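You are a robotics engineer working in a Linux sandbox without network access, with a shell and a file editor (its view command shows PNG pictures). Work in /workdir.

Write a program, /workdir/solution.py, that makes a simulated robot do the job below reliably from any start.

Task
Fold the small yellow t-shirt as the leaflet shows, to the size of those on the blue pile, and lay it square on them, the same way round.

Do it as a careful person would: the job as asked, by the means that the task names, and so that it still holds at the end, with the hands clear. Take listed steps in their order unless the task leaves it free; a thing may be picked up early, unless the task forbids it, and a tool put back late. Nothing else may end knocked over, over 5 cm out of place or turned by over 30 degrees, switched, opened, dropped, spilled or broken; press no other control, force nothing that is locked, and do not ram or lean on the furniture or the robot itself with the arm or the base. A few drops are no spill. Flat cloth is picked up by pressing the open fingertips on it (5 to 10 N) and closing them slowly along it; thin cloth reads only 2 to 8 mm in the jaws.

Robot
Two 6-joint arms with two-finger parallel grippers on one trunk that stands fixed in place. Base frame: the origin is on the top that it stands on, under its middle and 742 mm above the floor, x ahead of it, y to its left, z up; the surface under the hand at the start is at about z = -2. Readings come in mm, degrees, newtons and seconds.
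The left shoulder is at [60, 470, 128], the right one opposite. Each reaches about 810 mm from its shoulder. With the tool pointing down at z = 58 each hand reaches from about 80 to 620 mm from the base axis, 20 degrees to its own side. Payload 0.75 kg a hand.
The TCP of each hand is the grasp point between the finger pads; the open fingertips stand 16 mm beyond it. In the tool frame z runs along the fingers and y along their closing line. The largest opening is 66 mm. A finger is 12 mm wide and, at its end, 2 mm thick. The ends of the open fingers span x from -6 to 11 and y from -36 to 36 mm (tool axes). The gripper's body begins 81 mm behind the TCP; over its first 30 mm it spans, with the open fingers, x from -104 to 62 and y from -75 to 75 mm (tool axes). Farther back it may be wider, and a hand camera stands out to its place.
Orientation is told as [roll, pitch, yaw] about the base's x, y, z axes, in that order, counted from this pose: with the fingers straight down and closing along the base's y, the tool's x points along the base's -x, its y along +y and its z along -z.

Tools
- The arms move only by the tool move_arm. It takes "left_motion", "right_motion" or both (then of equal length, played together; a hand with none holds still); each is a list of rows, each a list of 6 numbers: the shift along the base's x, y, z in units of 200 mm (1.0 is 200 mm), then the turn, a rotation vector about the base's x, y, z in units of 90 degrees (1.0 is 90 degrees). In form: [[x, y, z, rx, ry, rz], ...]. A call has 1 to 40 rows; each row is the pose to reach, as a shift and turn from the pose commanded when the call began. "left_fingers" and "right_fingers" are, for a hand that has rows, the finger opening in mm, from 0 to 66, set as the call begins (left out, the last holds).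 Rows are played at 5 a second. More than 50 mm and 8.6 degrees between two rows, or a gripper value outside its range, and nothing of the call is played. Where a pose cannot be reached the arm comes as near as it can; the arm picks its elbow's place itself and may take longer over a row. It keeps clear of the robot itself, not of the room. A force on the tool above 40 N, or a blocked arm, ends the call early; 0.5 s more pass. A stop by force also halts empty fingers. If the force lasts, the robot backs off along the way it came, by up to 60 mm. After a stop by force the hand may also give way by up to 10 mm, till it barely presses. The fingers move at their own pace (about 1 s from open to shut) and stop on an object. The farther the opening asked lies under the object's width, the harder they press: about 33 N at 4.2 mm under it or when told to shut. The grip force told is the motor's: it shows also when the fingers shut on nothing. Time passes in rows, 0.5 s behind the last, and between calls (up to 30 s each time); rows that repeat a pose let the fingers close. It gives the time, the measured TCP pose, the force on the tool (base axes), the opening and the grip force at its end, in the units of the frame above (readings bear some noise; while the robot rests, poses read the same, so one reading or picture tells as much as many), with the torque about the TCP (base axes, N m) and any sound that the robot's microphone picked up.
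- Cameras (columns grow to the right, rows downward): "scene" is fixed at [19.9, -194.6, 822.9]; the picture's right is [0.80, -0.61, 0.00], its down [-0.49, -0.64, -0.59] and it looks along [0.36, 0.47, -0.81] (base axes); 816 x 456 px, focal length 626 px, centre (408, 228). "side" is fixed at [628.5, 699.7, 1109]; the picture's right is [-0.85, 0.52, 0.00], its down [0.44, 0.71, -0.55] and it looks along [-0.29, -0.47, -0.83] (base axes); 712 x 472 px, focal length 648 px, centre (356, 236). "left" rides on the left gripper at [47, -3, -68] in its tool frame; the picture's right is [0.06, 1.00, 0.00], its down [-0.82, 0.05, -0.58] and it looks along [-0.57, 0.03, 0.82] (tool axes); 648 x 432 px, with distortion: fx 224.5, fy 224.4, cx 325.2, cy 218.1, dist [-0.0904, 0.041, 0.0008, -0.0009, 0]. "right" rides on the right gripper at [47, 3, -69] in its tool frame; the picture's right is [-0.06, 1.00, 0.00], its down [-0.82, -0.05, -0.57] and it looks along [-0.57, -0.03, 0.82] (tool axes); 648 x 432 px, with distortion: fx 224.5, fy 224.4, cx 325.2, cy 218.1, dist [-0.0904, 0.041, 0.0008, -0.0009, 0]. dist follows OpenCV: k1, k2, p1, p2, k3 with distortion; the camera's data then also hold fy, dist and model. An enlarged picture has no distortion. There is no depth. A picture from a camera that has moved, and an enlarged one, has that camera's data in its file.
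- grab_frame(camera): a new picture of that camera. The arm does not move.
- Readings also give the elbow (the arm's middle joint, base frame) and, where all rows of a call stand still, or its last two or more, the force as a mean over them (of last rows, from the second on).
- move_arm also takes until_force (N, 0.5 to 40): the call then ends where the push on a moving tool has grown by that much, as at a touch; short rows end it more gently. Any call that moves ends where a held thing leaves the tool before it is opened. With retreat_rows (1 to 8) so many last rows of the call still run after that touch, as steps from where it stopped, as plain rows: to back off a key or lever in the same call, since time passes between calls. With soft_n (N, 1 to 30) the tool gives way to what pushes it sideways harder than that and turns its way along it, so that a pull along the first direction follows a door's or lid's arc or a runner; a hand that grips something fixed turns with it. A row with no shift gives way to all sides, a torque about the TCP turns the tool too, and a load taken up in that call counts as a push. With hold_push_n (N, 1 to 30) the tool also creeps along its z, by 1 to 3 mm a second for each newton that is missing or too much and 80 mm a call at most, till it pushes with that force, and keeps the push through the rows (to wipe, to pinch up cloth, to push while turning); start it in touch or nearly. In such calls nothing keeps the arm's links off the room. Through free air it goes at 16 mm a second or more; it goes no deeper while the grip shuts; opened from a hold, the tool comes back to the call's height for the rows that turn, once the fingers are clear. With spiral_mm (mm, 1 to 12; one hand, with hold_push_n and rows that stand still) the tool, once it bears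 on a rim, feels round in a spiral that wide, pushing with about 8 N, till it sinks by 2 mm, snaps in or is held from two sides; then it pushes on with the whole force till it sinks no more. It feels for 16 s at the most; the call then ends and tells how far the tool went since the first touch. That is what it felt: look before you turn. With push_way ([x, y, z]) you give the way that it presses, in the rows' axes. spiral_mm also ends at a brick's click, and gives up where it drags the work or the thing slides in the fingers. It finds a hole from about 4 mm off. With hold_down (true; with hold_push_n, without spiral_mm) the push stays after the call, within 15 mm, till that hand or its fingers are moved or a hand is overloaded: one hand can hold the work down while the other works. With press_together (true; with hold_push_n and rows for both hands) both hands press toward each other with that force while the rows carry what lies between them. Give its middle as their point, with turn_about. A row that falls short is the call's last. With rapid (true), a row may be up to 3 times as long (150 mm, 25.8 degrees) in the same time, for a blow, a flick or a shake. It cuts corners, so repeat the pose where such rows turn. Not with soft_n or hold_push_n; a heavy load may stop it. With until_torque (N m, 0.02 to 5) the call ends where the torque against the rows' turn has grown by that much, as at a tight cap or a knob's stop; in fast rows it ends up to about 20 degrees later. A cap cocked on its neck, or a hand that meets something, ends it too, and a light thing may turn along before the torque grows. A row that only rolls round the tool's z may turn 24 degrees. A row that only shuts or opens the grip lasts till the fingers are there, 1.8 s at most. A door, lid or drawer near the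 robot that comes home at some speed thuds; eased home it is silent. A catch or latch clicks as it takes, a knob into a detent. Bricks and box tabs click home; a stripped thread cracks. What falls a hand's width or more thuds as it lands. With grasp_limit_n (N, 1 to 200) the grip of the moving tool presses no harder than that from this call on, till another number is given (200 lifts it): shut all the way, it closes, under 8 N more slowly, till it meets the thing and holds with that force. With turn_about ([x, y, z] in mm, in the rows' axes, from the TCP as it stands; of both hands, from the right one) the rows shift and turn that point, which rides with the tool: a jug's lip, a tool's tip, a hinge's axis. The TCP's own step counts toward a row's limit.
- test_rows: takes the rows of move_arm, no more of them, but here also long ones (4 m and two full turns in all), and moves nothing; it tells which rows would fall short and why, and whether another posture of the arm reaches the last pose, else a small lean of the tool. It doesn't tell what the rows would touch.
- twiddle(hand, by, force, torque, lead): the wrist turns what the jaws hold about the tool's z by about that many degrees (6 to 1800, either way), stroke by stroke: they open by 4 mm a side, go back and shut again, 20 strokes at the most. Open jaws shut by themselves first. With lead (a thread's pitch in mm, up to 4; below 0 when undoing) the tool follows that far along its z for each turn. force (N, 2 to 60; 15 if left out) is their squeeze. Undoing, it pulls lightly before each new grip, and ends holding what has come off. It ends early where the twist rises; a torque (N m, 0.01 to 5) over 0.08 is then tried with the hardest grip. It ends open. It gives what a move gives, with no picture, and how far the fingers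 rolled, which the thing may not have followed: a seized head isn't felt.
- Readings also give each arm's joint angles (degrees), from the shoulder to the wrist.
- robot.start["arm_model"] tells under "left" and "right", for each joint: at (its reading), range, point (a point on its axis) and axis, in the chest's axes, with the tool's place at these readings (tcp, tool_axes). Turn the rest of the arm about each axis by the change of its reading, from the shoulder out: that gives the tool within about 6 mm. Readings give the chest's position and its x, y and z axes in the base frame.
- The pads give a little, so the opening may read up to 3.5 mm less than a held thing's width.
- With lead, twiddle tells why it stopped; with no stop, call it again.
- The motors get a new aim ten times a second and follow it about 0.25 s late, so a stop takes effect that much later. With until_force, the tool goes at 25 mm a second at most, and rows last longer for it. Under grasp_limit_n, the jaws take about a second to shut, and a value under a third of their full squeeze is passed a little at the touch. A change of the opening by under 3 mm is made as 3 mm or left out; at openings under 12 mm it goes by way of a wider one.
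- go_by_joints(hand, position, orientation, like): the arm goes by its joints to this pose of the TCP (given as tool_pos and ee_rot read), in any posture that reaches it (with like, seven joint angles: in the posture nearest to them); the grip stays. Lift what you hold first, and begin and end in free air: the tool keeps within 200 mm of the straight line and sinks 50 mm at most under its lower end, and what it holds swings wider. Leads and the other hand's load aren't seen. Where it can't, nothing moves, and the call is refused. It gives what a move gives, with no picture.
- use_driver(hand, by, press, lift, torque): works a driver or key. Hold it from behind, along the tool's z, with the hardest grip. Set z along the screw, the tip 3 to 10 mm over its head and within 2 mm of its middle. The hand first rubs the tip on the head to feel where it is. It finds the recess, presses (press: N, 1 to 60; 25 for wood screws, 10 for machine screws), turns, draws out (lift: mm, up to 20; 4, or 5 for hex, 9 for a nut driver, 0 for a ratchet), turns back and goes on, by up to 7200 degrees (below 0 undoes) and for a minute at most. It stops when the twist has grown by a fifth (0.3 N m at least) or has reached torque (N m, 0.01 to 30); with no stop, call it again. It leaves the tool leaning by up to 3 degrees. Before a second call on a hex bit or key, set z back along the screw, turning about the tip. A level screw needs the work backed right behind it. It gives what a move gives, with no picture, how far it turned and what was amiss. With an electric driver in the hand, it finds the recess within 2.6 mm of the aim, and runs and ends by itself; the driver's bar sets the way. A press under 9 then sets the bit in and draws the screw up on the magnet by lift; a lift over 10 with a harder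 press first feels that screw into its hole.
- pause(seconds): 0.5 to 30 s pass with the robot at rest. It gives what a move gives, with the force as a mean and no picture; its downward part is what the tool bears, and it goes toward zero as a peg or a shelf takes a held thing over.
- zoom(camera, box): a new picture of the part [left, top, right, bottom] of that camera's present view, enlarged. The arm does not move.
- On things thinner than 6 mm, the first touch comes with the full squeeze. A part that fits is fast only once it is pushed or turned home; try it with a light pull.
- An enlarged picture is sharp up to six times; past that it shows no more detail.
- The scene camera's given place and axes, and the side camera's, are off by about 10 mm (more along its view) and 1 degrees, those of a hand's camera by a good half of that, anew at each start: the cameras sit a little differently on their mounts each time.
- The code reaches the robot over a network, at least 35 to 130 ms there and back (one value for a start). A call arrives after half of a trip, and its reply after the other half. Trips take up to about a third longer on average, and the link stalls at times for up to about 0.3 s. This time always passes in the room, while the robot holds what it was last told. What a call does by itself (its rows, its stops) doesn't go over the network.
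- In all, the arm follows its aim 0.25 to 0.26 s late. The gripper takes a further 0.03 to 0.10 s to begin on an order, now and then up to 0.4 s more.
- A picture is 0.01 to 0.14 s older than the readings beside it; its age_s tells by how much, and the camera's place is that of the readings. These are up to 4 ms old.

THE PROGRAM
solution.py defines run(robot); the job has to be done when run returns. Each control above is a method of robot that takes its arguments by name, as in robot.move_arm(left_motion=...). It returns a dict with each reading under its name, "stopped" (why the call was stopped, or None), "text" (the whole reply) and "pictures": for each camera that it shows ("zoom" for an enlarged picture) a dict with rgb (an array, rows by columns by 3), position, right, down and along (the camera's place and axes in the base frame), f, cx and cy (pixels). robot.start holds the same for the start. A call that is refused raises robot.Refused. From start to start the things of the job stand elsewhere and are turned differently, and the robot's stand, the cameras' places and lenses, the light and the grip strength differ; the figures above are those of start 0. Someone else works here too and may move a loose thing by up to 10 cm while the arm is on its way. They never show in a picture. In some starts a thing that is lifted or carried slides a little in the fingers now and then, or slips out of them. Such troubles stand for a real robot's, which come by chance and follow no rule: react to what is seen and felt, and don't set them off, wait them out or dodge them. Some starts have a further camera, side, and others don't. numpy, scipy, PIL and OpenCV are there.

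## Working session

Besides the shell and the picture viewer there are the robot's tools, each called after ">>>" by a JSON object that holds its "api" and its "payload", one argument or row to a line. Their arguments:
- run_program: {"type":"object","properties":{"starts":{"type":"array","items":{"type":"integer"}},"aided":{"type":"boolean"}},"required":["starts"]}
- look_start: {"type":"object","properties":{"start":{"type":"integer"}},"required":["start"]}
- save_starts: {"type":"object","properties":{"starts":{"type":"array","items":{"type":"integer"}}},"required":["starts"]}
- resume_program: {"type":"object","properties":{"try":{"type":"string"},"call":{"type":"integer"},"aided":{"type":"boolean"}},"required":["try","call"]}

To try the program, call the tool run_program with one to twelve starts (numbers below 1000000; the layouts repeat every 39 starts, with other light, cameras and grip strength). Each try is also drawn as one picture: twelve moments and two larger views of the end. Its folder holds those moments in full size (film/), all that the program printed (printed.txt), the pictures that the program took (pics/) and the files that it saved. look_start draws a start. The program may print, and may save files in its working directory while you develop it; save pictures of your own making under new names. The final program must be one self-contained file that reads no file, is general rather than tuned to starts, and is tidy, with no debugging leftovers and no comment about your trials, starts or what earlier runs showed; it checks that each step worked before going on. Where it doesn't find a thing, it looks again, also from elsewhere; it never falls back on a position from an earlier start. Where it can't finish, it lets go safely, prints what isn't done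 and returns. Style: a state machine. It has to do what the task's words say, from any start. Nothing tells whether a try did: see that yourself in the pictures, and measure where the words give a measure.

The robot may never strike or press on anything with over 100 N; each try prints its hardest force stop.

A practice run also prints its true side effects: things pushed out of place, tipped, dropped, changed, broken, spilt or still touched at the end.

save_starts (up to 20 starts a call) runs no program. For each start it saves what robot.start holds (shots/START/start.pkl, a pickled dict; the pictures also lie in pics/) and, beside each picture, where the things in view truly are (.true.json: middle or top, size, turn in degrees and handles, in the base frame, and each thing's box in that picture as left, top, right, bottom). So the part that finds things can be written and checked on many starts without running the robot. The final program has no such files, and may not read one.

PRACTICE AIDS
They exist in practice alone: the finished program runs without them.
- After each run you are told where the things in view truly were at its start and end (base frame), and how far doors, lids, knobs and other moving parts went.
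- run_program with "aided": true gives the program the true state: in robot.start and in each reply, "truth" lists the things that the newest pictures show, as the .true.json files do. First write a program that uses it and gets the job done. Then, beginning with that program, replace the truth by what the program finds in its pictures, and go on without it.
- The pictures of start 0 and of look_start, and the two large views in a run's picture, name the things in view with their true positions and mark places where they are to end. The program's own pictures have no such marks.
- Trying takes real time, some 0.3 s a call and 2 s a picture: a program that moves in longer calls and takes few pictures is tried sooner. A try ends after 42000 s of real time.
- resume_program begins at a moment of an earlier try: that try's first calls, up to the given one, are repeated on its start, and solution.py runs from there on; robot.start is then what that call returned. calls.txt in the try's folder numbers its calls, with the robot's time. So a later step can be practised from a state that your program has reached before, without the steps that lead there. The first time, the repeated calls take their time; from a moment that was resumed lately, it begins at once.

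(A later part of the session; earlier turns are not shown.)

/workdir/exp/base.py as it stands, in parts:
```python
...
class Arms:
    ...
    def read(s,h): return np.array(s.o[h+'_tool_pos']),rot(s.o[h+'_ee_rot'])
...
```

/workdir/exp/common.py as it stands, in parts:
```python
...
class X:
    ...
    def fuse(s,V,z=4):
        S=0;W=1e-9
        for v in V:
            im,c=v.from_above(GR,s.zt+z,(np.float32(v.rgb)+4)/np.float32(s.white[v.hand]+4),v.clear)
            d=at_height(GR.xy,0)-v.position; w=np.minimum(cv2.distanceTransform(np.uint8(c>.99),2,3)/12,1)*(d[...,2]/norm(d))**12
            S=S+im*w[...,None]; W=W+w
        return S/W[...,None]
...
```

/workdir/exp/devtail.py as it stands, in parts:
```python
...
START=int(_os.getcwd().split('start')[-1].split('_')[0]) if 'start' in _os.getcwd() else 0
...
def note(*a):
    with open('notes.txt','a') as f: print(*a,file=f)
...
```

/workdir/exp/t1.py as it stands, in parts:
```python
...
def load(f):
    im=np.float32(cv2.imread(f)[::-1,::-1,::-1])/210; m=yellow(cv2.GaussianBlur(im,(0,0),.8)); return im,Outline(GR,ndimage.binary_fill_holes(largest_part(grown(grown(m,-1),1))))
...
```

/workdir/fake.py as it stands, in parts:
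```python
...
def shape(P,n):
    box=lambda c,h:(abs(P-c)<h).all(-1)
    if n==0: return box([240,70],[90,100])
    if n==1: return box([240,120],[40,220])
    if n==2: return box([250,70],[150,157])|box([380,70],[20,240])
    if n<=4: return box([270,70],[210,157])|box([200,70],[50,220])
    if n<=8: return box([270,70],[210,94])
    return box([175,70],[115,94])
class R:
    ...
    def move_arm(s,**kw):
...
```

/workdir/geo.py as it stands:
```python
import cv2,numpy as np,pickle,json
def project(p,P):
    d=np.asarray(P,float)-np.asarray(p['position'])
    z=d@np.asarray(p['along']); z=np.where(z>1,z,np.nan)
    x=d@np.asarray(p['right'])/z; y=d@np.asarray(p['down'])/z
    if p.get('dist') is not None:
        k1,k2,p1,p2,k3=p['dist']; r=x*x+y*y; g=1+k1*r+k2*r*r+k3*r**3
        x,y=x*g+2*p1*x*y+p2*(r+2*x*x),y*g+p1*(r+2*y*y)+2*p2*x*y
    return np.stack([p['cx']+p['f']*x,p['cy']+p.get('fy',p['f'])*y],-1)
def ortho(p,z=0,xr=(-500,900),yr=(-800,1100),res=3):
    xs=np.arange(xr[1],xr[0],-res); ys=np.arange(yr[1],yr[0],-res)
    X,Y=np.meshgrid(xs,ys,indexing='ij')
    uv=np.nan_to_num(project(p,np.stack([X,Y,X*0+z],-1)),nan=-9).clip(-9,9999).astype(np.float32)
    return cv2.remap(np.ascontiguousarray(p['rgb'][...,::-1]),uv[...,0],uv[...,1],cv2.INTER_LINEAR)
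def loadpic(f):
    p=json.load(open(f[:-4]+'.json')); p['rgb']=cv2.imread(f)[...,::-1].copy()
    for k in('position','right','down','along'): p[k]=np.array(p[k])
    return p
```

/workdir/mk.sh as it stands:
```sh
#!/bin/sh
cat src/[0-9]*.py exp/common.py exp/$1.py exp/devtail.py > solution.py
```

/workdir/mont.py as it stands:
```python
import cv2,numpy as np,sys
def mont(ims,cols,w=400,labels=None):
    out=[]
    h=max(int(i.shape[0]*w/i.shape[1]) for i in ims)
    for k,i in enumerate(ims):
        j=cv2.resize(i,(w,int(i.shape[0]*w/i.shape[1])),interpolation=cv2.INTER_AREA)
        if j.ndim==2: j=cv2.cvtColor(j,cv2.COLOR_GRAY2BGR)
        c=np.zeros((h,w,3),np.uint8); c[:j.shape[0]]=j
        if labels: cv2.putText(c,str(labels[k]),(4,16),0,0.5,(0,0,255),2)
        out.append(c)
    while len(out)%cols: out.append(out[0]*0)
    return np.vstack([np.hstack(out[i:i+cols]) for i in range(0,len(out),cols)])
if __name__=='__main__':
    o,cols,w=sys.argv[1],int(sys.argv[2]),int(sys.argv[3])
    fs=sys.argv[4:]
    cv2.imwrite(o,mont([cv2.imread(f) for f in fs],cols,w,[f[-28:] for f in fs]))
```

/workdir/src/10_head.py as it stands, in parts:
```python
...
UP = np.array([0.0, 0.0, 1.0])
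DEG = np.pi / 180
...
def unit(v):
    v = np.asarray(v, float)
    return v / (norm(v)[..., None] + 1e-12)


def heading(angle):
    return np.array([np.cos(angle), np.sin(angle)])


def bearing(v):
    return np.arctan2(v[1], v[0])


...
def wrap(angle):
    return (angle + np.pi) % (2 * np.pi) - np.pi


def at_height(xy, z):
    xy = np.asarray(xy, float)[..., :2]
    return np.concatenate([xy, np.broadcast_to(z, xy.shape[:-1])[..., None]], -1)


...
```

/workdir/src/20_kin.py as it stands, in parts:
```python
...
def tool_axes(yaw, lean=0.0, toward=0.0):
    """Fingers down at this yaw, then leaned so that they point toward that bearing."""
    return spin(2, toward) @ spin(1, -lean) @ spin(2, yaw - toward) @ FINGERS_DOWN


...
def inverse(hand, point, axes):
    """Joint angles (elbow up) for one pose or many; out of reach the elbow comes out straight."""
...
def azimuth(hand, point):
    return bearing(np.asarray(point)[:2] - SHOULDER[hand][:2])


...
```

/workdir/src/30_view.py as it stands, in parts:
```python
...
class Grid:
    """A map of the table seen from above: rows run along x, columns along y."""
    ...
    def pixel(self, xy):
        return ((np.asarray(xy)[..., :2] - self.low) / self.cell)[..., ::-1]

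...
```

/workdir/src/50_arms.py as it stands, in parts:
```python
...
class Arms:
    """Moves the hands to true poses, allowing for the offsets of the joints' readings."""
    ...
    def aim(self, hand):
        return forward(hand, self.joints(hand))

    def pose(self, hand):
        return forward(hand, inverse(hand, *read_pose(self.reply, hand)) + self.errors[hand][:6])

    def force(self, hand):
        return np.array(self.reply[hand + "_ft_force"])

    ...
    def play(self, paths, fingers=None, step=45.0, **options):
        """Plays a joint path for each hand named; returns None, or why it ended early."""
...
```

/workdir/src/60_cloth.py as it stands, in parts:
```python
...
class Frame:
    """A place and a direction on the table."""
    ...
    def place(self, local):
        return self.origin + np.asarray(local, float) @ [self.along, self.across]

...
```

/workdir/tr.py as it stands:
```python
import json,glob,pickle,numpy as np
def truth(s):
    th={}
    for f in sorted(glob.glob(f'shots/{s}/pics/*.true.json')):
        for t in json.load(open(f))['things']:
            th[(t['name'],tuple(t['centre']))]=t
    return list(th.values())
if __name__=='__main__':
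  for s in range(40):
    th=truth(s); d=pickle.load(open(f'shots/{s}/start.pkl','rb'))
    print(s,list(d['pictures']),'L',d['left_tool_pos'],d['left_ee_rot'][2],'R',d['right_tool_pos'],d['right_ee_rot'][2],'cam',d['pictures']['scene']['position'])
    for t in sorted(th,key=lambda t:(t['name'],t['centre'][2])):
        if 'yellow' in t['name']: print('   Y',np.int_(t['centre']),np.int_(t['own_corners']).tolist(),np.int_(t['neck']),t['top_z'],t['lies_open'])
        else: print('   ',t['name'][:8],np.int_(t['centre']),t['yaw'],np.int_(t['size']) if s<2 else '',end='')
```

```bash
cd /workdir && python3 exp/fit.py; cat dev.py
```

```text
 0   0  21  10 -22   7  -8   2  -7 -21 -23 -13   2 -18 -16  -5  10  18  -8 -14 -15  -7  -5 -11 -20
 1   9  20  17  11  18  -9  22  24  11  -5  -3  13  16   9  10  21  19  -6  14  -1   7  23   7   5
 2   6  -1  -8  10  -9 -18 -12  -4   7   7   6  -8  -2  -6 -18  -5   7  23   6 -19 -15 -13  14  17
 3  -6   9  -3 -20 -24 -25 -11   1 -10 -19 -26 -15 -16 -17  -9  -5  -5 -16 -17 -18 -19  -9 -21 -15
 4  -6   3  -8  -6   2 -19  -4 -10 -17 -19 -18 -15  -7   8  -9  -7  -5 -24 -11 -19 -24  -5 -19  -6
 5  -6  -9 -12 -12 -12 -12 -10 -12 -12 -21 -24  -6 -12 -12 -15 -17 -14  -6 -12 -16 -15 -13 -13 -10
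 6  21  20  23  -5  -5   5  22  20  18   4   8  20   9   3  22  20  24   7  -4  -9  20  22  15  12
 7  -6 -20 -40 -35 -25 -27 -30 -34 -44 -36 -28 -21 -24 -21 -24 -27 -30 -32 -44 -28 -31 -28 -29 -14
 8 -10  17  21 -13 -34 -27  -8   4 -16 -20 -15   5 -10 -22 -17  -8  15   3 -17 -11  -7   1  -7 -16
 9   6  -1 -13 -12 -12 -18 -12  -6   7   7   6 -19 -10  -6 -18  -5  -8  -5  -1 -19 -15 -25   0  17
10  -6  -5  -7  -9  -8   1  -8  -8 -12 -17  -5   8  12  -8 -12  -9  -8  -4  -1  -3   7  -7  -5 -11
11  10  21   9  21  18   9  22  20  11   7   4  10  22  16  17  20  20  10  26  -1  10  17  15  21
12  10  20  19 -13 -10 -14  12  19  11  -5 -17   0  -2  -8  11  11  10   5  -6 -16  -4   0  -7   5
13  20  20  20   9   7   5  22  20  13  11   7  20  15  -7  12  21  20  23   9   5  23  14  10  -1
14  -6 -18 -15 -19 -20 -19 -20  -1   0 -19 -18 -21 -20 -12 -11 -21 -15 -19 -18 -19 -22 -20  -8  -7
15  -2   5  -2 -21 -26 -29 -13   0 -10 -19 -22 -19 -14 -16 -10 -10 -12 -14 -20 -18 -25 -17 -22 -18
16   6   0 -13   5 -12 -18 -12  -4   7   7   6 -14  -2  -6 -19  -5   3  17   6 -19 -15 -19  14  17
17   6   0  -5  10  -5 -18 -12  -4   7   7   6  -1   6  -6 -18  -5  11  24   6 -18 -15  -9  14  17
18   0  18  14  10  18 -13  17  18   7  -5 -10   3   6   9   5  16  21  13  10  -1  -4   6  -7   0
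19  15  20  20  20  18   9  22  20  13   7   8  17  14  16  14  20  24  14  25  -1  16  22  11  21
20  -6 -15 -28 -37 -17 -19 -24 -26 -33 -25 -27 -21 -21 -21 -17 -20 -17 -29 -29 -21 -25 -17 -16 -10
21   0  10   9 -11 -18 -21  -6  15  10 -12 -19 -15   0  -3   1  -4  -5  -7 -14 -18  -6   6  -4  -1
22  21  21  18  10  18  13  20  16  16   8  20  20  -2   5  20  21  22   9  23   3  21  22  17  21
23 -10 -26 -36 -16 -12  -8 -14 -34 -15 -12 -12 -12 -12 -12 -12 -27 -47 -27  -8  -8 -17 -41 -18 -12
24  26  20  22  25  25  20  20  25  27  22  26  21  26  21  25  22  23  27  25  20  22  21  22  24
25   0  12  -8 -13   6 -19  -4   8  -7 -12 -18  -7 -21 -14  -4   3   6 -23 -19 -18 -17  -1  -1  -1
26  15  21  22 -14  -8 -10  20  19   7  -4  -9  10   4 -10  15  17  19   5  -6 -15   7  14   4   5
27  -6 -19 -16 -21 -27 -19 -27 -10  -9 -19 -25 -22 -20 -17 -16 -25 -22 -21 -20 -19 -25 -22 -13 -10
28  15  20  12 -12  12 -10  22  20  11  -4  -4  17  -5   8  15  21  19  -7  -8  -6  10  17   7   5
29   6  -1 -13  -4 -12 -18 -12  -6   7   7   1 -24 -10  -6 -18  -7  -5   7   6 -19 -15 -25   6  17
30  13   5   9  20  18  -6   6   7   9  -3  -2   8  22  13  17  21  -4  19  26  -1 -11   0  15  20
31  10  21   8 -13 -10  -8   4  -5 -13 -15 -13  -4 -16 -32  -9  12  14  -8 -11 -19  -4  -5 -14 -14
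32  19  21  10   0  18  -1  22  15   7   4   8  20  -8   8  18  20  22  -8  12  -1  20  19   7   9
33  -6 -13 -15 -12 -12 -12 -12 -16 -15 -12 -12   0 -10 -12 -12 -21 -12 -12 -12 -12 -14 -12  -8 -10
34   0 -29 -22 -12 -12 -20 -12 -12   0  -4 -17 -24 -18  -6 -21 -23 -20  -9  -4 -22 -32 -28   0  17
35   0   9   4  18  17 -11  15  18   3  -4  -8  -5  16  13  -3  18  17   5  18  -1  -9   1   0  -1
36  22  19  17  -8  17   4  22  23  13   4  14  20   0   4  22  20  22   3  10  -6  19  22  13   9
37   6   0   8  13   2 -18 -12  -4   7   7   6  -1  10  -6 -19  -5  11  20   6 -19 -15  -9  14  17
38  -6  -1 -18 -29 -27 -21 -19 -10 -20 -19 -18 -20 -20 -21  -9 -13 -14 -26 -21 -19 -25  -9 -13 -10
     0  15  30  45  60  75  90 105 120 135 150 165 180 195 210 225 240 255 270 285 300 315 330 345
import glob,pickle,json,sys,time
for _f in sorted(glob.glob('/workdir/src/[0-9]*.py')): exec(compile(open(_f).read(),_f,'exec'))
from geo import loadpic
from mont import mont
np.set_printoptions(precision=1,suppress=True,linewidth=220)
def oldviews(run):
    L=pickle.load(open(run+'/log.pkl','rb')); fs=sorted(f for f in glob.glob(run+'/pics/*.png') if '/000' not in f); V=[];k=0
    for l in L:
        if l[0]=='move': o=l[1]
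        elif l[0]=='pic':
            k+=1
            if l[1] in HANDS: V.append(View(l[1],loadpic(fs[k-1]),o))
    return V
```

View /workdir/v/a.jpg

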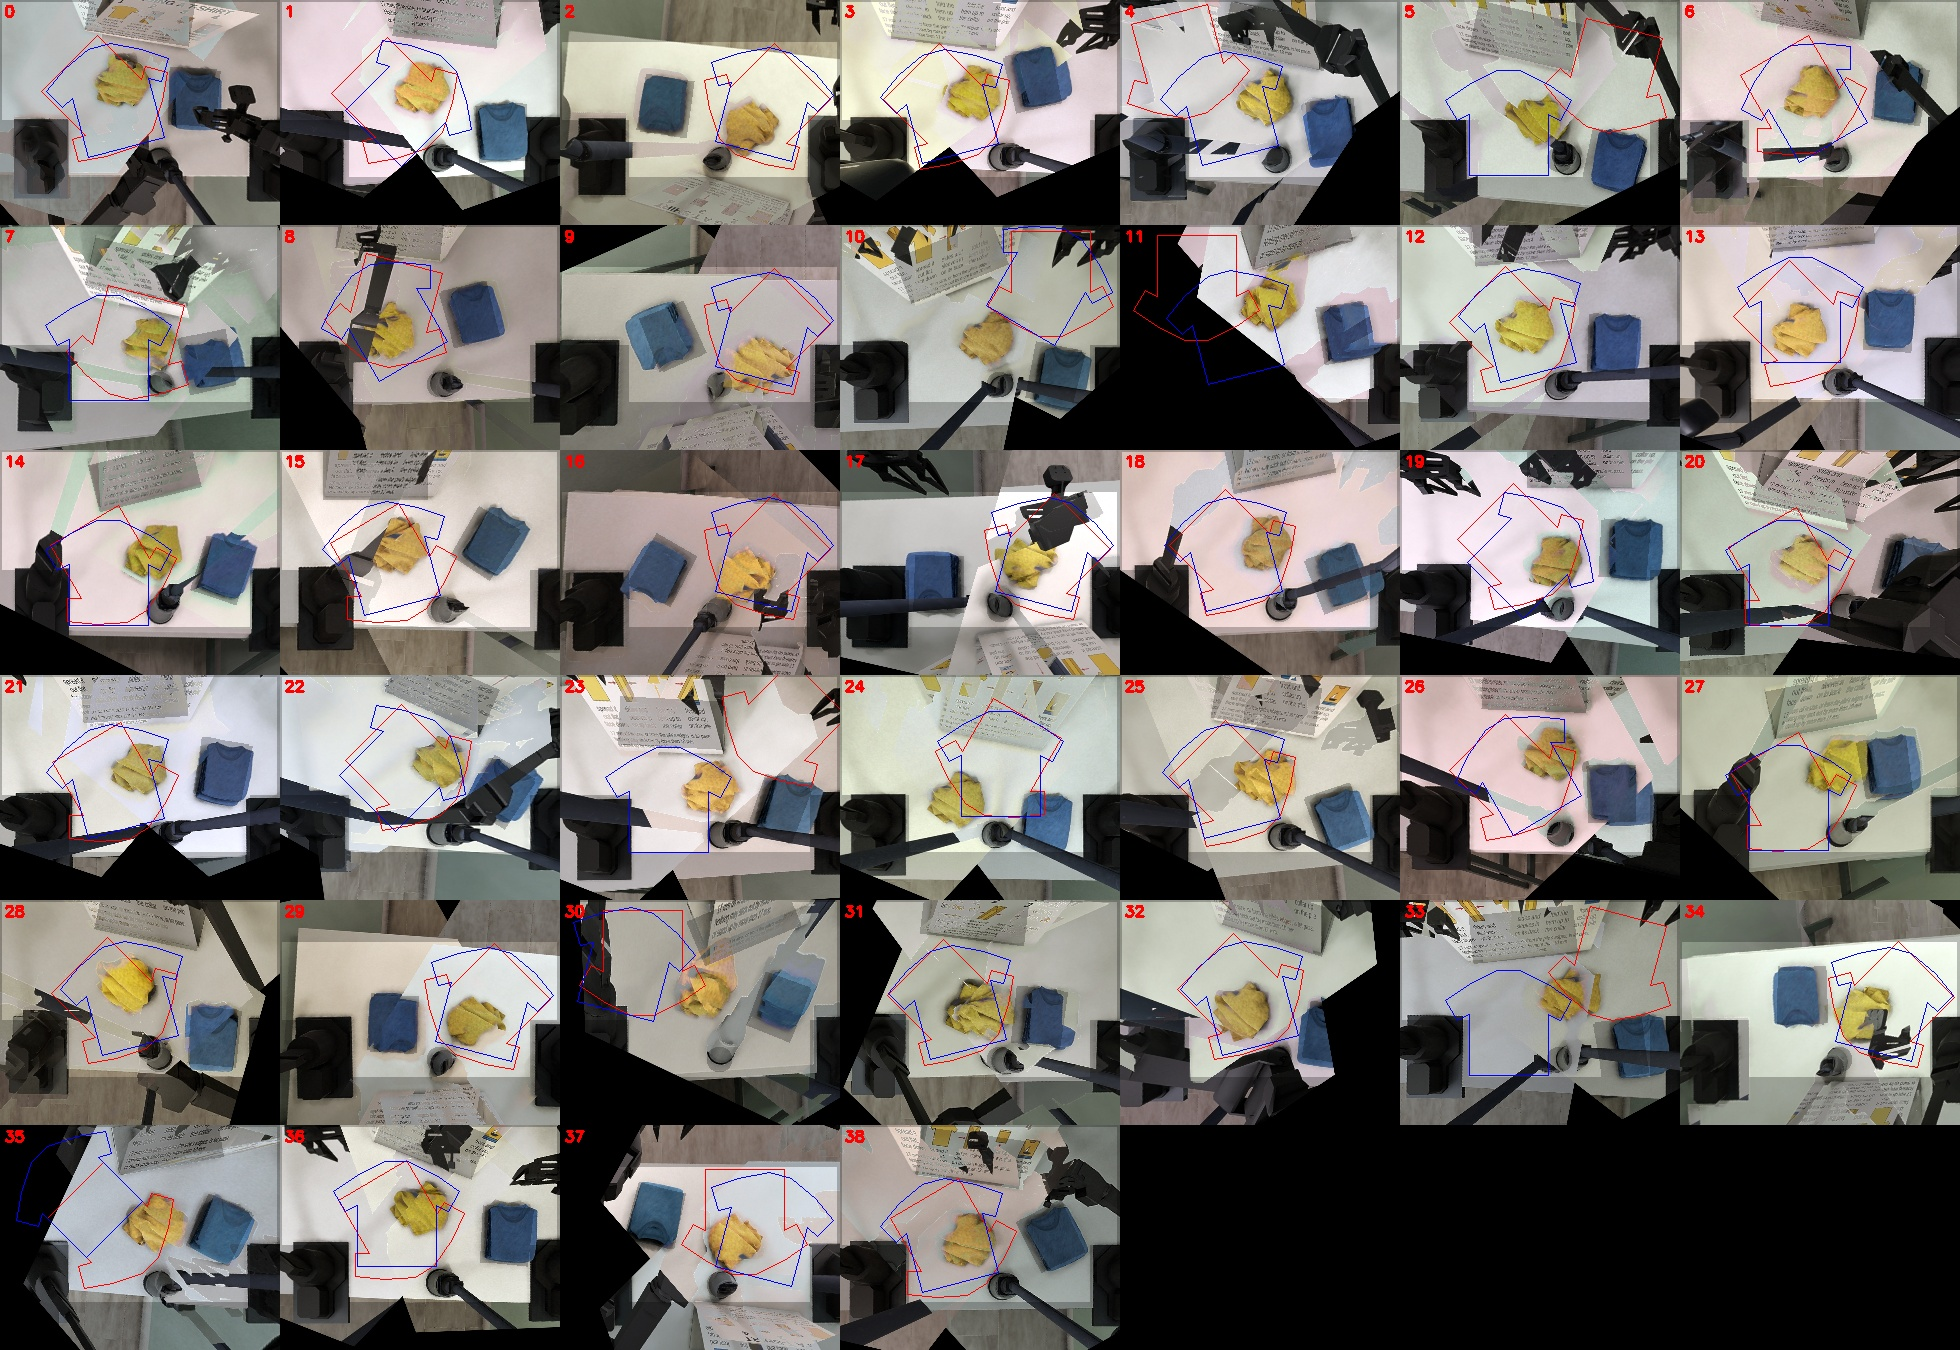

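```bash
cd /workdir && python3 - <<'E'
import json,glob,cv2,numpy as np
from mont import mont
ims=[];lab=[]
for s in range(39):
    for f in sorted(glob.glob(f'shots/{s}/pics/*side.true.json')):
        c=json.load(open(f.replace('.true','')))
        for t in json.load(open(f))['things']:
            if t['name']=='leaflet':
                d=np.array(c['position'])-t['centre']; a=np.radians(t['yaw']+90); fw=d[:2]@[np.cos(a),np.sin(a)]
                if fw>150:
                    b=t['box']; im=cv2.imread(f.replace('.true.json','.png'))[max(0,b[1]-20):b[3]+20,max(0,b[0]-20):b[2]+20]; ims.append(cv2.resize(im,(400,400*im.shape[0]//im.shape[1]))[:500]); lab.append(s)
print(lab); cv2.imwrite('v/a.jpg',mont(ims[:8],4,400,lab))
E
```

```text
[4, 35]
```

View /workdir/v/a.jpg

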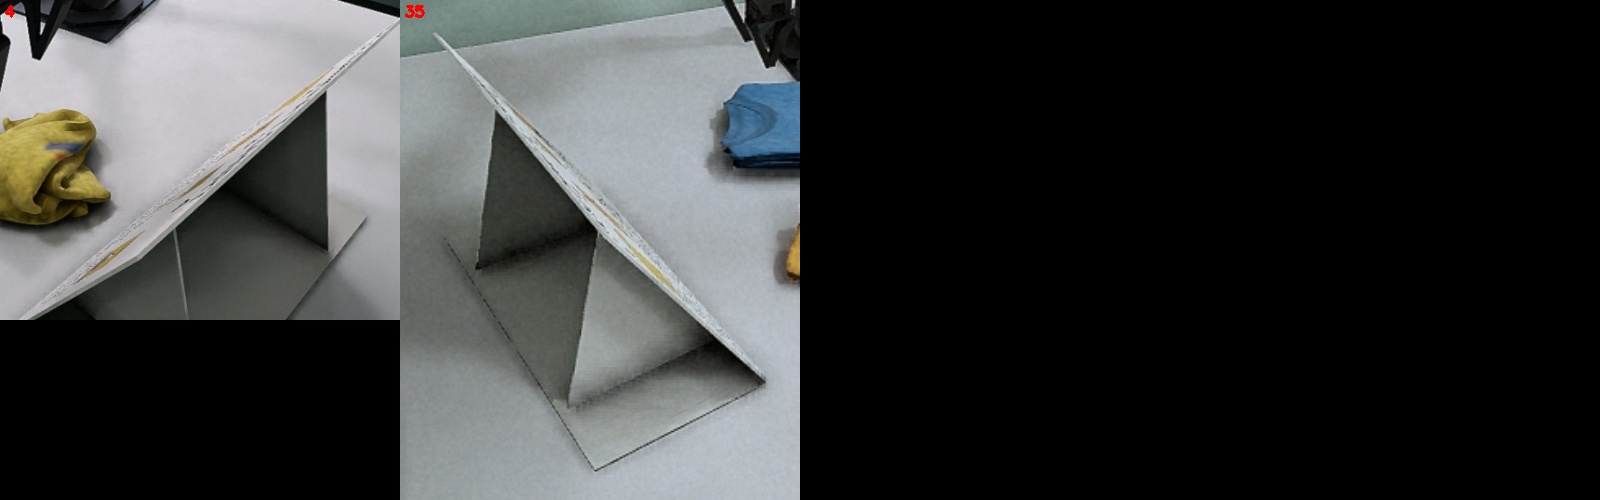

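```bash
cd /workdir && cat > exp/e5.py <<'E'

def run(robot):
    A=Arms(robot); t=[t for t in robot.truth if 'leaflet' in t['name']][0]; c=np.array(t['centre']); a=t['yaw']*DEG+np.pi/2; fr=Frame(c[:2]-96*heading(a),a); h='left'
    R=tool_axes(azimuth(h,fr.origin),35*DEG,azimuth(h,fr.origin)+.3)
    at=lambda u,z: inverse(h,at_height(fr.place((u,0)),z),R)
    A.play({'right':[inverse('right',np.array([300,-420,300.]),tool_axes(0))]},step=60)
    A.play({h:[at(-60,250),at(-25,100)]},0,step=60)
    for u in range(10,150,25):
        print(A.play({h:[at(u,90)]},until_force=14),A.pose(h)[0],A.force(h))
    A.play({h:[at(-20,200)]})
E
./mk.sh e5
```

```text
(no output)
```

>>> {"api": "run_program", "payload": {
  "starts": [23,5],
  "aided": true
}}

```text
start 23: the program ran to its end; ended at 16 s after 9 calls; force stops 0; side effects: none; picture: runs/008_start23/film.png
truly, at the start (base frame, mm): small yellow t-shirt middle [196.0, 37.0, 18.0], its own corners (two of the hem, then the upper outer ends) [[153.0, 1.0, 0.0], [198.0, 44.0, -2.0], [244.0, -14.0, -2.0], [123.0, 136.0, -2.0]], the middle of its top edge [231.0, 83.0, -1.0], 22% lying open; leaflet middle [446.0, 192.0, 129.0], turned -93.0 degrees; folded blue t-shirt middle [106.0, -237.0, 28.0], turned -109.0 degrees; folded blue t-shirt middle [100.0, -240.0, 7.0], turned -111.0 degrees
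truly, at the end (base frame, mm): small yellow t-shirt middle [196.0, 37.0, 18.0], its own corners (two of the hem, then the upper outer ends) [[153.0, 1.0, 0.0], [198.0, 44.0, -2.0], [244.0, -14.0, -2.0], [123.0, 136.0, -2.0]], the middle of its top edge [231.0, 83.0, -1.0], 22% lying open; leaflet middle [529.0, 182.0, 129.0], turned -92.0 degrees; folded blue t-shirt middle [106.0, -237.0, 28.0], turned -109.0 degrees; folded blue t-shirt middle [100.0, -240.0, 7.0], turned -111.0 degrees
None [354.8 202.2  93. ] [-1.9  2.2  0.6]
None [379.4 199.1  92.9] [-3.   1.4  0.4]
None [403.9 196.2  92.9] [-3.4  3.4  2.2]
None [428.9 193.9  92.9] [-4.4  2.   2.5]
None [453.8 191.9  93.2] [-4.2  1.6  2.3]
None [478.6 190.4  91.5] [-4.3  1.9  2.3]

start 5: the program ran to its end; ended at 16 s after 9 calls; force stops 0; side effects: none; picture: runs/008_start5/film.png
truly, at the start (base frame, mm): small yellow t-shirt middle [162.0, 88.0, 19.0], its own corners (two of the hem, then the upper outer ends) [[106.0, 91.0, 0.0], [168.0, 91.0, -1.0], [162.0, 18.0, -2.0], [176.0, 210.0, -1.0]], the middle of its top edge [219.0, 98.0, -1.0], 22% lying open; leaflet middle [495.0, 136.0, 130.0], turned -103.0 degrees; folded blue t-shirt middle [-6.0, -202.0, 28.0], turned -102.0 degrees; folded blue t-shirt middle [-10.0, -217.0, 7.0], turned -105.0 degrees
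truly, at the end (base frame, mm): small yellow t-shirt middle [162.0, 88.0, 19.0], its own corners (two of the hem, then the upper outer ends) [[106.0, 91.0, 0.0], [168.0, 91.0, -1.0], [162.0, 18.0, -2.0], [176.0, 210.0, -1.0]], the middle of its top edge [219.0, 98.0, -1.0], 22% lying open; leaflet middle [573.0, 114.0, 130.0], turned -103.0 degrees
None [405.8 162.9  90.6] [-2.1  2.5 -0.2]
None [430.7 154.3  90.4] [-2.1  1.6 -0.1]
None [454.7 148.   90.1] [-2.8  2.4  0. ]
None [479.  142.3  92.2] [-3.5  2.4  2. ]
None [501.5 135.   91.3] [-3.9  3.3  1.3]
None [530.  129.4  90.6] [-4.8  2.   2.6]
```

```bash
cd /workdir && cat > exp/t2.py <<'E'
exec(open('/workdir/dev.py').read())
from tr import truth
from geo import project
G=Grid((-500,-800),(1000,1000),4.)
ims=[];S=[0,4,5,7,10,14,20,23,27,33,38,2,9,34,35,30]
for s in S:
    th=truth(s); st=pickle.load(open(f'shots/{s}/start.pkl','rb')); im=0;W=1e-6
    for c in('scene','side','left','right'):
        if c not in st['pictures']: continue
        p=st['pictures'][c]; P=at_height(G.xy,-4); uv=np.nan_to_num(project(p,P),nan=-9).clip(-9,9999).astype(np.float32); a=cv2.remap(p['rgb'][...,::-1].copy(),uv,None,1); w=(a.max(2)>70)*((P-p['position'])@p['along']>50); im=im+a*w[...,None]*1.; W=W+w
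    im=np.ascontiguousarray(np.uint8(im/W[...,None]))
    for t in th:
        if 'size' in t:
            f=Frame(t['centre'][:2],t['yaw']*DEG); cv2.polylines(im,[np.int32(G.pixel(f.place(np.array([[1,1],[1,-1],[-1,-1],[-1,1]])*t['size'][:2]/2)))],True,(0,0,255),1)
    im[::50,::2]=(255,0,0); cv2.circle(im,tuple(np.int32(G.pixel([0,0]))),13,(0,0,255),1)
    ims.append(im[::-1,::-1].copy())
cv2.imwrite('v/a.jpg',mont(ims,4,450,S))
E
python3 exp/t2.py
```

```text
(no output)
```

View /workdir/v/a.jpg

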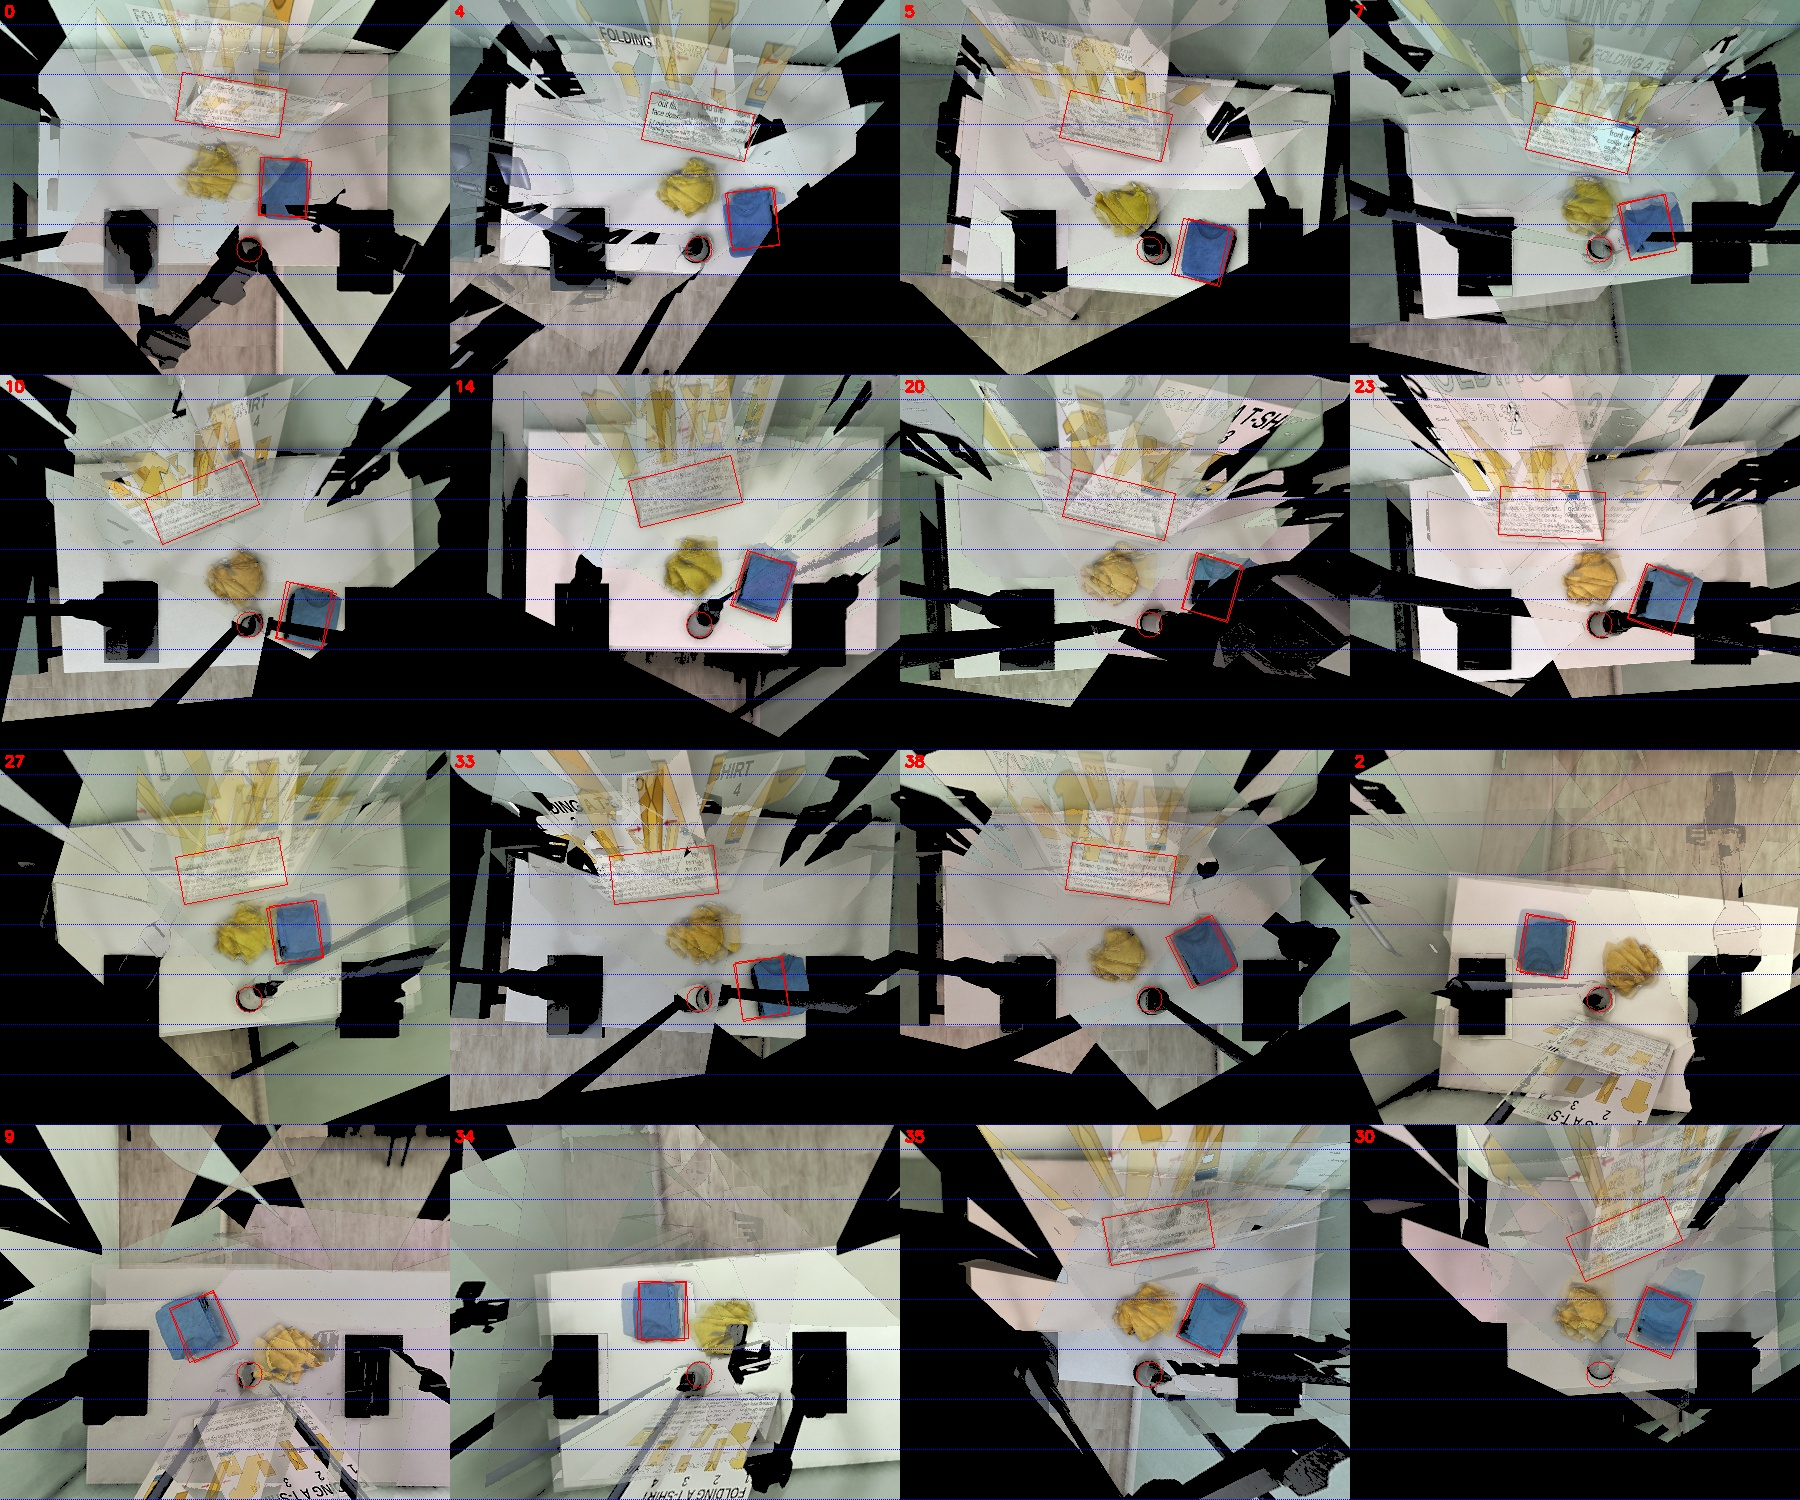

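```bash
cd /workdir && cat > exp/e6.py <<'E'

def run(robot):
    A=Arms(robot); h='left'; Z=[[0]*6]
    def raw(n,**kw):
        A.reply=robot.move_arm(left_motion=Z*n,**kw); note('      ',kw,'aim-pose',A.aim(h)[0]-A.pose(h)[0])
    A.play({'right':[inverse('right',np.array([300,-420,300.]),tool_axes(0))]},step=60)
    t=[t for t in robot.truth if 'yellow' in t['name']][0]; c=np.array(t['centre'][:2]); g=np.array(t['own_corners'][3][:2]); g=g+unit(c-g)*25
    V=[dict(),dict(grasp_limit_n=30),dict(grasp_limit_n=18)][START%3]
    for k,(p,yaw) in enumerate((([250,350],1.),(g,bearing(c-g)),(g,bearing(c-g)),(g,bearing(c-g)))):
        yaw=wrap(2*(yaw+.6))/2-.6; R=tool_axes(yaw); at=lambda z: inverse(h,at_height(p,z),R)
        A.play({h:[at(100)]},40,step=70,grasp_limit_n=200); note('   free aim-pose',A.aim(h)[0]-A.pose(h)[0]); A.command[h]=(A.command[h][0]+UP*(A.pose(h)[0]-A.aim(h)[0]),A.command[h][1])
        A.play({h:[at(40),at(20)]})
        raw(3,hold_push_n=(2,5)[START%2]); raw(3,hold_push_n=(2,5)[START%2]); raw(1,hold_push_n=(2,5)[START%2],left_fingers=0,**V)
        A.play({h:[at(50)]})
        if A.reply['left_finger_force']<17: raw(1,left_fingers=0,**V)
        A.play({h:[at(25)]}); raw(1,left_fingers=40)
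E
./mk.sh e6
```

```text
(no output)
```

>>> {"api": "run_program", "payload": {
  "starts": [0,1,8,3,22,11],
  "aided": true
}}

```text
start 0: the program ran to its end; ended at 54 s after 34 calls; force stops 0; side effects: kid tee is still touched; picture: runs/009_start0/film.png
truly, at the start (base frame, mm): small yellow t-shirt middle [314.0, 142.0, 20.0], its own corners (two of the hem, then the upper outer ends) [[269.0, 109.0, 1.0], [317.0, 149.0, 0.0], [359.0, 88.0, -1.0], [247.0, 245.0, -1.0]], the middle of its top edge [351.0, 186.0, 0.0], 22% lying open; folded blue t-shirt middle [251.0, -131.0, 29.0], turned -92.0 degrees; folded blue t-shirt middle [249.0, -141.0, 8.0], turned -95.0 degrees; leaflet middle [580.0, 76.0, 131.0], turned -99.0 degrees
truly, at the end (base frame, mm): small yellow t-shirt middle [311.0, 145.0, 19.0], its own corners (two of the hem, then the upper outer ends) [[266.0, 110.0, 0.0], [316.0, 150.0, 0.0], [359.0, 88.0, -1.0], [240.0, 244.0, -1.0]], the middle of its top edge [351.0, 186.0, 0.0], 22% lying open; leaflet middle [580.0, 76.0, 131.0], turned -99.0 degrees; folded blue t-shirt middle [251.0, -131.0, 29.0], turned -92.0 degrees; folded blue t-shirt middle [249.0, -141.0, 8.0], turned -95.0 degrees

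start 1: the program ran to its end; ended at 48 s after 34 calls; force stops 0; side effects: kid tee is still touched; picture: runs/009_start1/film.png
truly, at the start (base frame, mm): small yellow t-shirt middle [271.0, 56.0, 17.0], its own corners (two of the hem, then the upper outer ends) [[223.0, 28.0, -2.0], [275.0, 63.0, -4.0], [311.0, -2.0, -4.0], [215.0, 166.0, -4.0]], the middle of its top edge [313.0, 96.0, -3.0], 22% lying open; leaflet middle [564.0, -31.0, 127.0], turned -97.0 degrees; folded blue t-shirt middle [107.0, -246.0, 26.0], turned -86.0 degrees; folded blue t-shirt middle [106.0, -257.0, 5.0], turned -89.0 degrees
truly, at the end (base frame, mm): small yellow t-shirt middle [273.0, 61.0, 15.0], its own corners (two of the hem, then the upper outer ends) [[221.0, 33.0, -4.0], [278.0, 66.0, -4.0], [309.0, -2.0, -4.0], [231.0, 177.0, -4.0]], the middle of its top edge [319.0, 96.0, -3.0], 22% lying open; leaflet middle [564.0, -31.0, 127.0], turned -97.0 degrees; folded blue t-shirt middle [107.0, -246.0, 26.0], turned -86.0 degrees; folded blue t-shirt middle [106.0, -257.0, 5.0], turned -89.0 degrees

start 8: the program ran to its end; ended at 45 s after 36 calls; force stops 0; side effects: kid tee is still touched; picture: runs/009_start8/film.png
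truly, at the start (base frame, mm): small yellow t-shirt middle [208.0, 214.0, 18.0], its own corners (two of the hem, then the upper outer ends) [[154.0, 201.0, 0.0], [213.0, 219.0, -2.0], [228.0, 147.0, -2.0], [188.0, 335.0, -2.0]], the middle of its top edge [260.0, 239.0, -2.0], 22% lying open; folded blue t-shirt middle [280.0, -120.0, 28.0], turned -74.0 degrees; folded blue t-shirt middle [283.0, -122.0, 7.0], turned -77.0 degrees; leaflet middle [617.0, 196.0, 129.0], turned -97.0 degrees
truly, at the end (base frame, mm): small yellow t-shirt middle [208.0, 214.0, 18.0], its own corners (two of the hem, then the upper outer ends) [[153.0, 201.0, 0.0], [213.0, 219.0, -2.0], [228.0, 147.0, -2.0], [187.0, 335.0, -2.0]], the middle of its top edge [260.0, 239.0, -2.0], 22% lying open; folded blue t-shirt middle [280.0, -120.0, 28.0], turned -74.0 degrees; folded blue t-shirt middle [283.0, -122.0, 7.0], turned -77.0 degrees; leaflet middle [617.0, 196.0, 129.0], turned -97.0 degrees

start 3: the program ran to its end; ended at 43 s after 34 calls; force stops 0; side effects: none; picture: runs/009_start3/film.png
truly, at the start (base frame, mm): small yellow t-shirt middle [255.0, 102.0, 18.0], its own corners (two of the hem, then the upper outer ends) [[204.0, 79.0, -1.0], [259.0, 108.0, -2.0], [288.0, 40.0, -3.0], [211.0, 217.0, -3.0]], the middle of its top edge [301.0, 137.0, -2.0], 22% lying open; folded blue t-shirt middle [317.0, -132.0, 27.0], turned -76.0 degrees; folded blue t-shirt middle [319.0, -136.0, 6.0], turned -79.0 degrees; leaflet middle [554.0, 215.0, 129.0], turned -97.0 degrees
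truly, at the end (base frame, mm): small yellow t-shirt middle [254.0, 102.0, 17.0], its own corners (two of the hem, then the upper outer ends) [[203.0, 78.0, -2.0], [259.0, 108.0, -2.0], [288.0, 40.0, -3.0], [210.0, 214.0, -3.0]], the middle of its top edge [301.0, 137.0, -2.0], 22% lying open; leaflet middle [554.0, 215.0, 129.0], turned -97.0 degrees; folded blue t-shirt middle [317.0, -132.0, 27.0], turned -76.0 degrees; folded blue t-shirt middle [319.0, -136.0, 6.0], turned -79.0 degrees

start 22: the program ran to its end; ended at 38 s after 33 calls; force stops 0; side effects: none; picture: runs/009_start22/film.png
truly, at the start (base frame, mm): small yellow t-shirt middle [285.0, -15.0, 14.0], its own corners (two of the hem, then the upper outer ends) [[230.0, -24.0, -4.0], [291.0, -11.0, -6.0], [300.0, -84.0, -6.0], [273.0, 107.0, -6.0]], the middle of its top edge [339.0, 7.0, -5.0], 22% lying open; folded blue t-shirt middle [173.0, -243.0, 24.0], turned -121.0 degrees; folded blue t-shirt middle [166.0, -244.0, 3.0], turned -123.0 degrees; leaflet middle [575.0, -11.0, 125.0], turned -114.0 degrees
truly, at the end (base frame, mm): small yellow t-shirt middle [285.0, -15.0, 14.0], its own corners (two of the hem, then the upper outer ends) [[230.0, -24.0, -4.0], [291.0, -11.0, -6.0], [300.0, -84.0, -6.0], [273.0, 107.0, -6.0]], the middle of its top edge [339.0, 7.0, -5.0], 22% lying open; leaflet middle [575.0, -11.0, 125.0], turned -114.0 degrees; folded blue t-shirt middle [173.0, -243.0, 24.0], turned -121.0 degrees; folded blue t-shirt middle [166.0, -244.0, 3.0], turned -123.0 degrees

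start 11: the program ran to its end; ended at 45 s after 36 calls; force stops 0; side effects: none; picture: runs/009_start11/film.png
truly, at the start (base frame, mm): small yellow t-shirt middle [325.0, 40.0, 16.0], its own corners (two of the hem, then the upper outer ends) [[272.0, 23.0, -3.0], [330.0, 45.0, -4.0], [350.0, -26.0, -5.0], [296.0, 160.0, -4.0]], the middle of its top edge [375.0, 69.0, -4.0], 22% lying open; folded blue t-shirt middle [206.0, -255.0, 25.0], turned -80.0 degrees; leaflet middle [609.0, -68.0, 127.0], turned -74.0 degrees; folded blue t-shirt middle [208.0, -257.0, 4.0], turned -82.0 degrees
truly, at the end (base frame, mm): small yellow t-shirt middle [324.0, 39.0, 16.0], its own corners (two of the hem, then the upper outer ends) [[271.0, 22.0, -3.0], [330.0, 45.0, -4.0], [350.0, -26.0, -5.0], [293.0, 158.0, -4.0]], the middle of its top edge [375.0, 69.0, -4.0], 22% lying open; folded blue t-shirt middle [206.0, -255.0, 25.0], turned -80.0 degrees; folded blue t-shirt middle [208.0, -257.0, 4.0], turned -82.0 degrees; leaflet middle [609.0, -68.0, 127.0], turned -74.0 degrees
```

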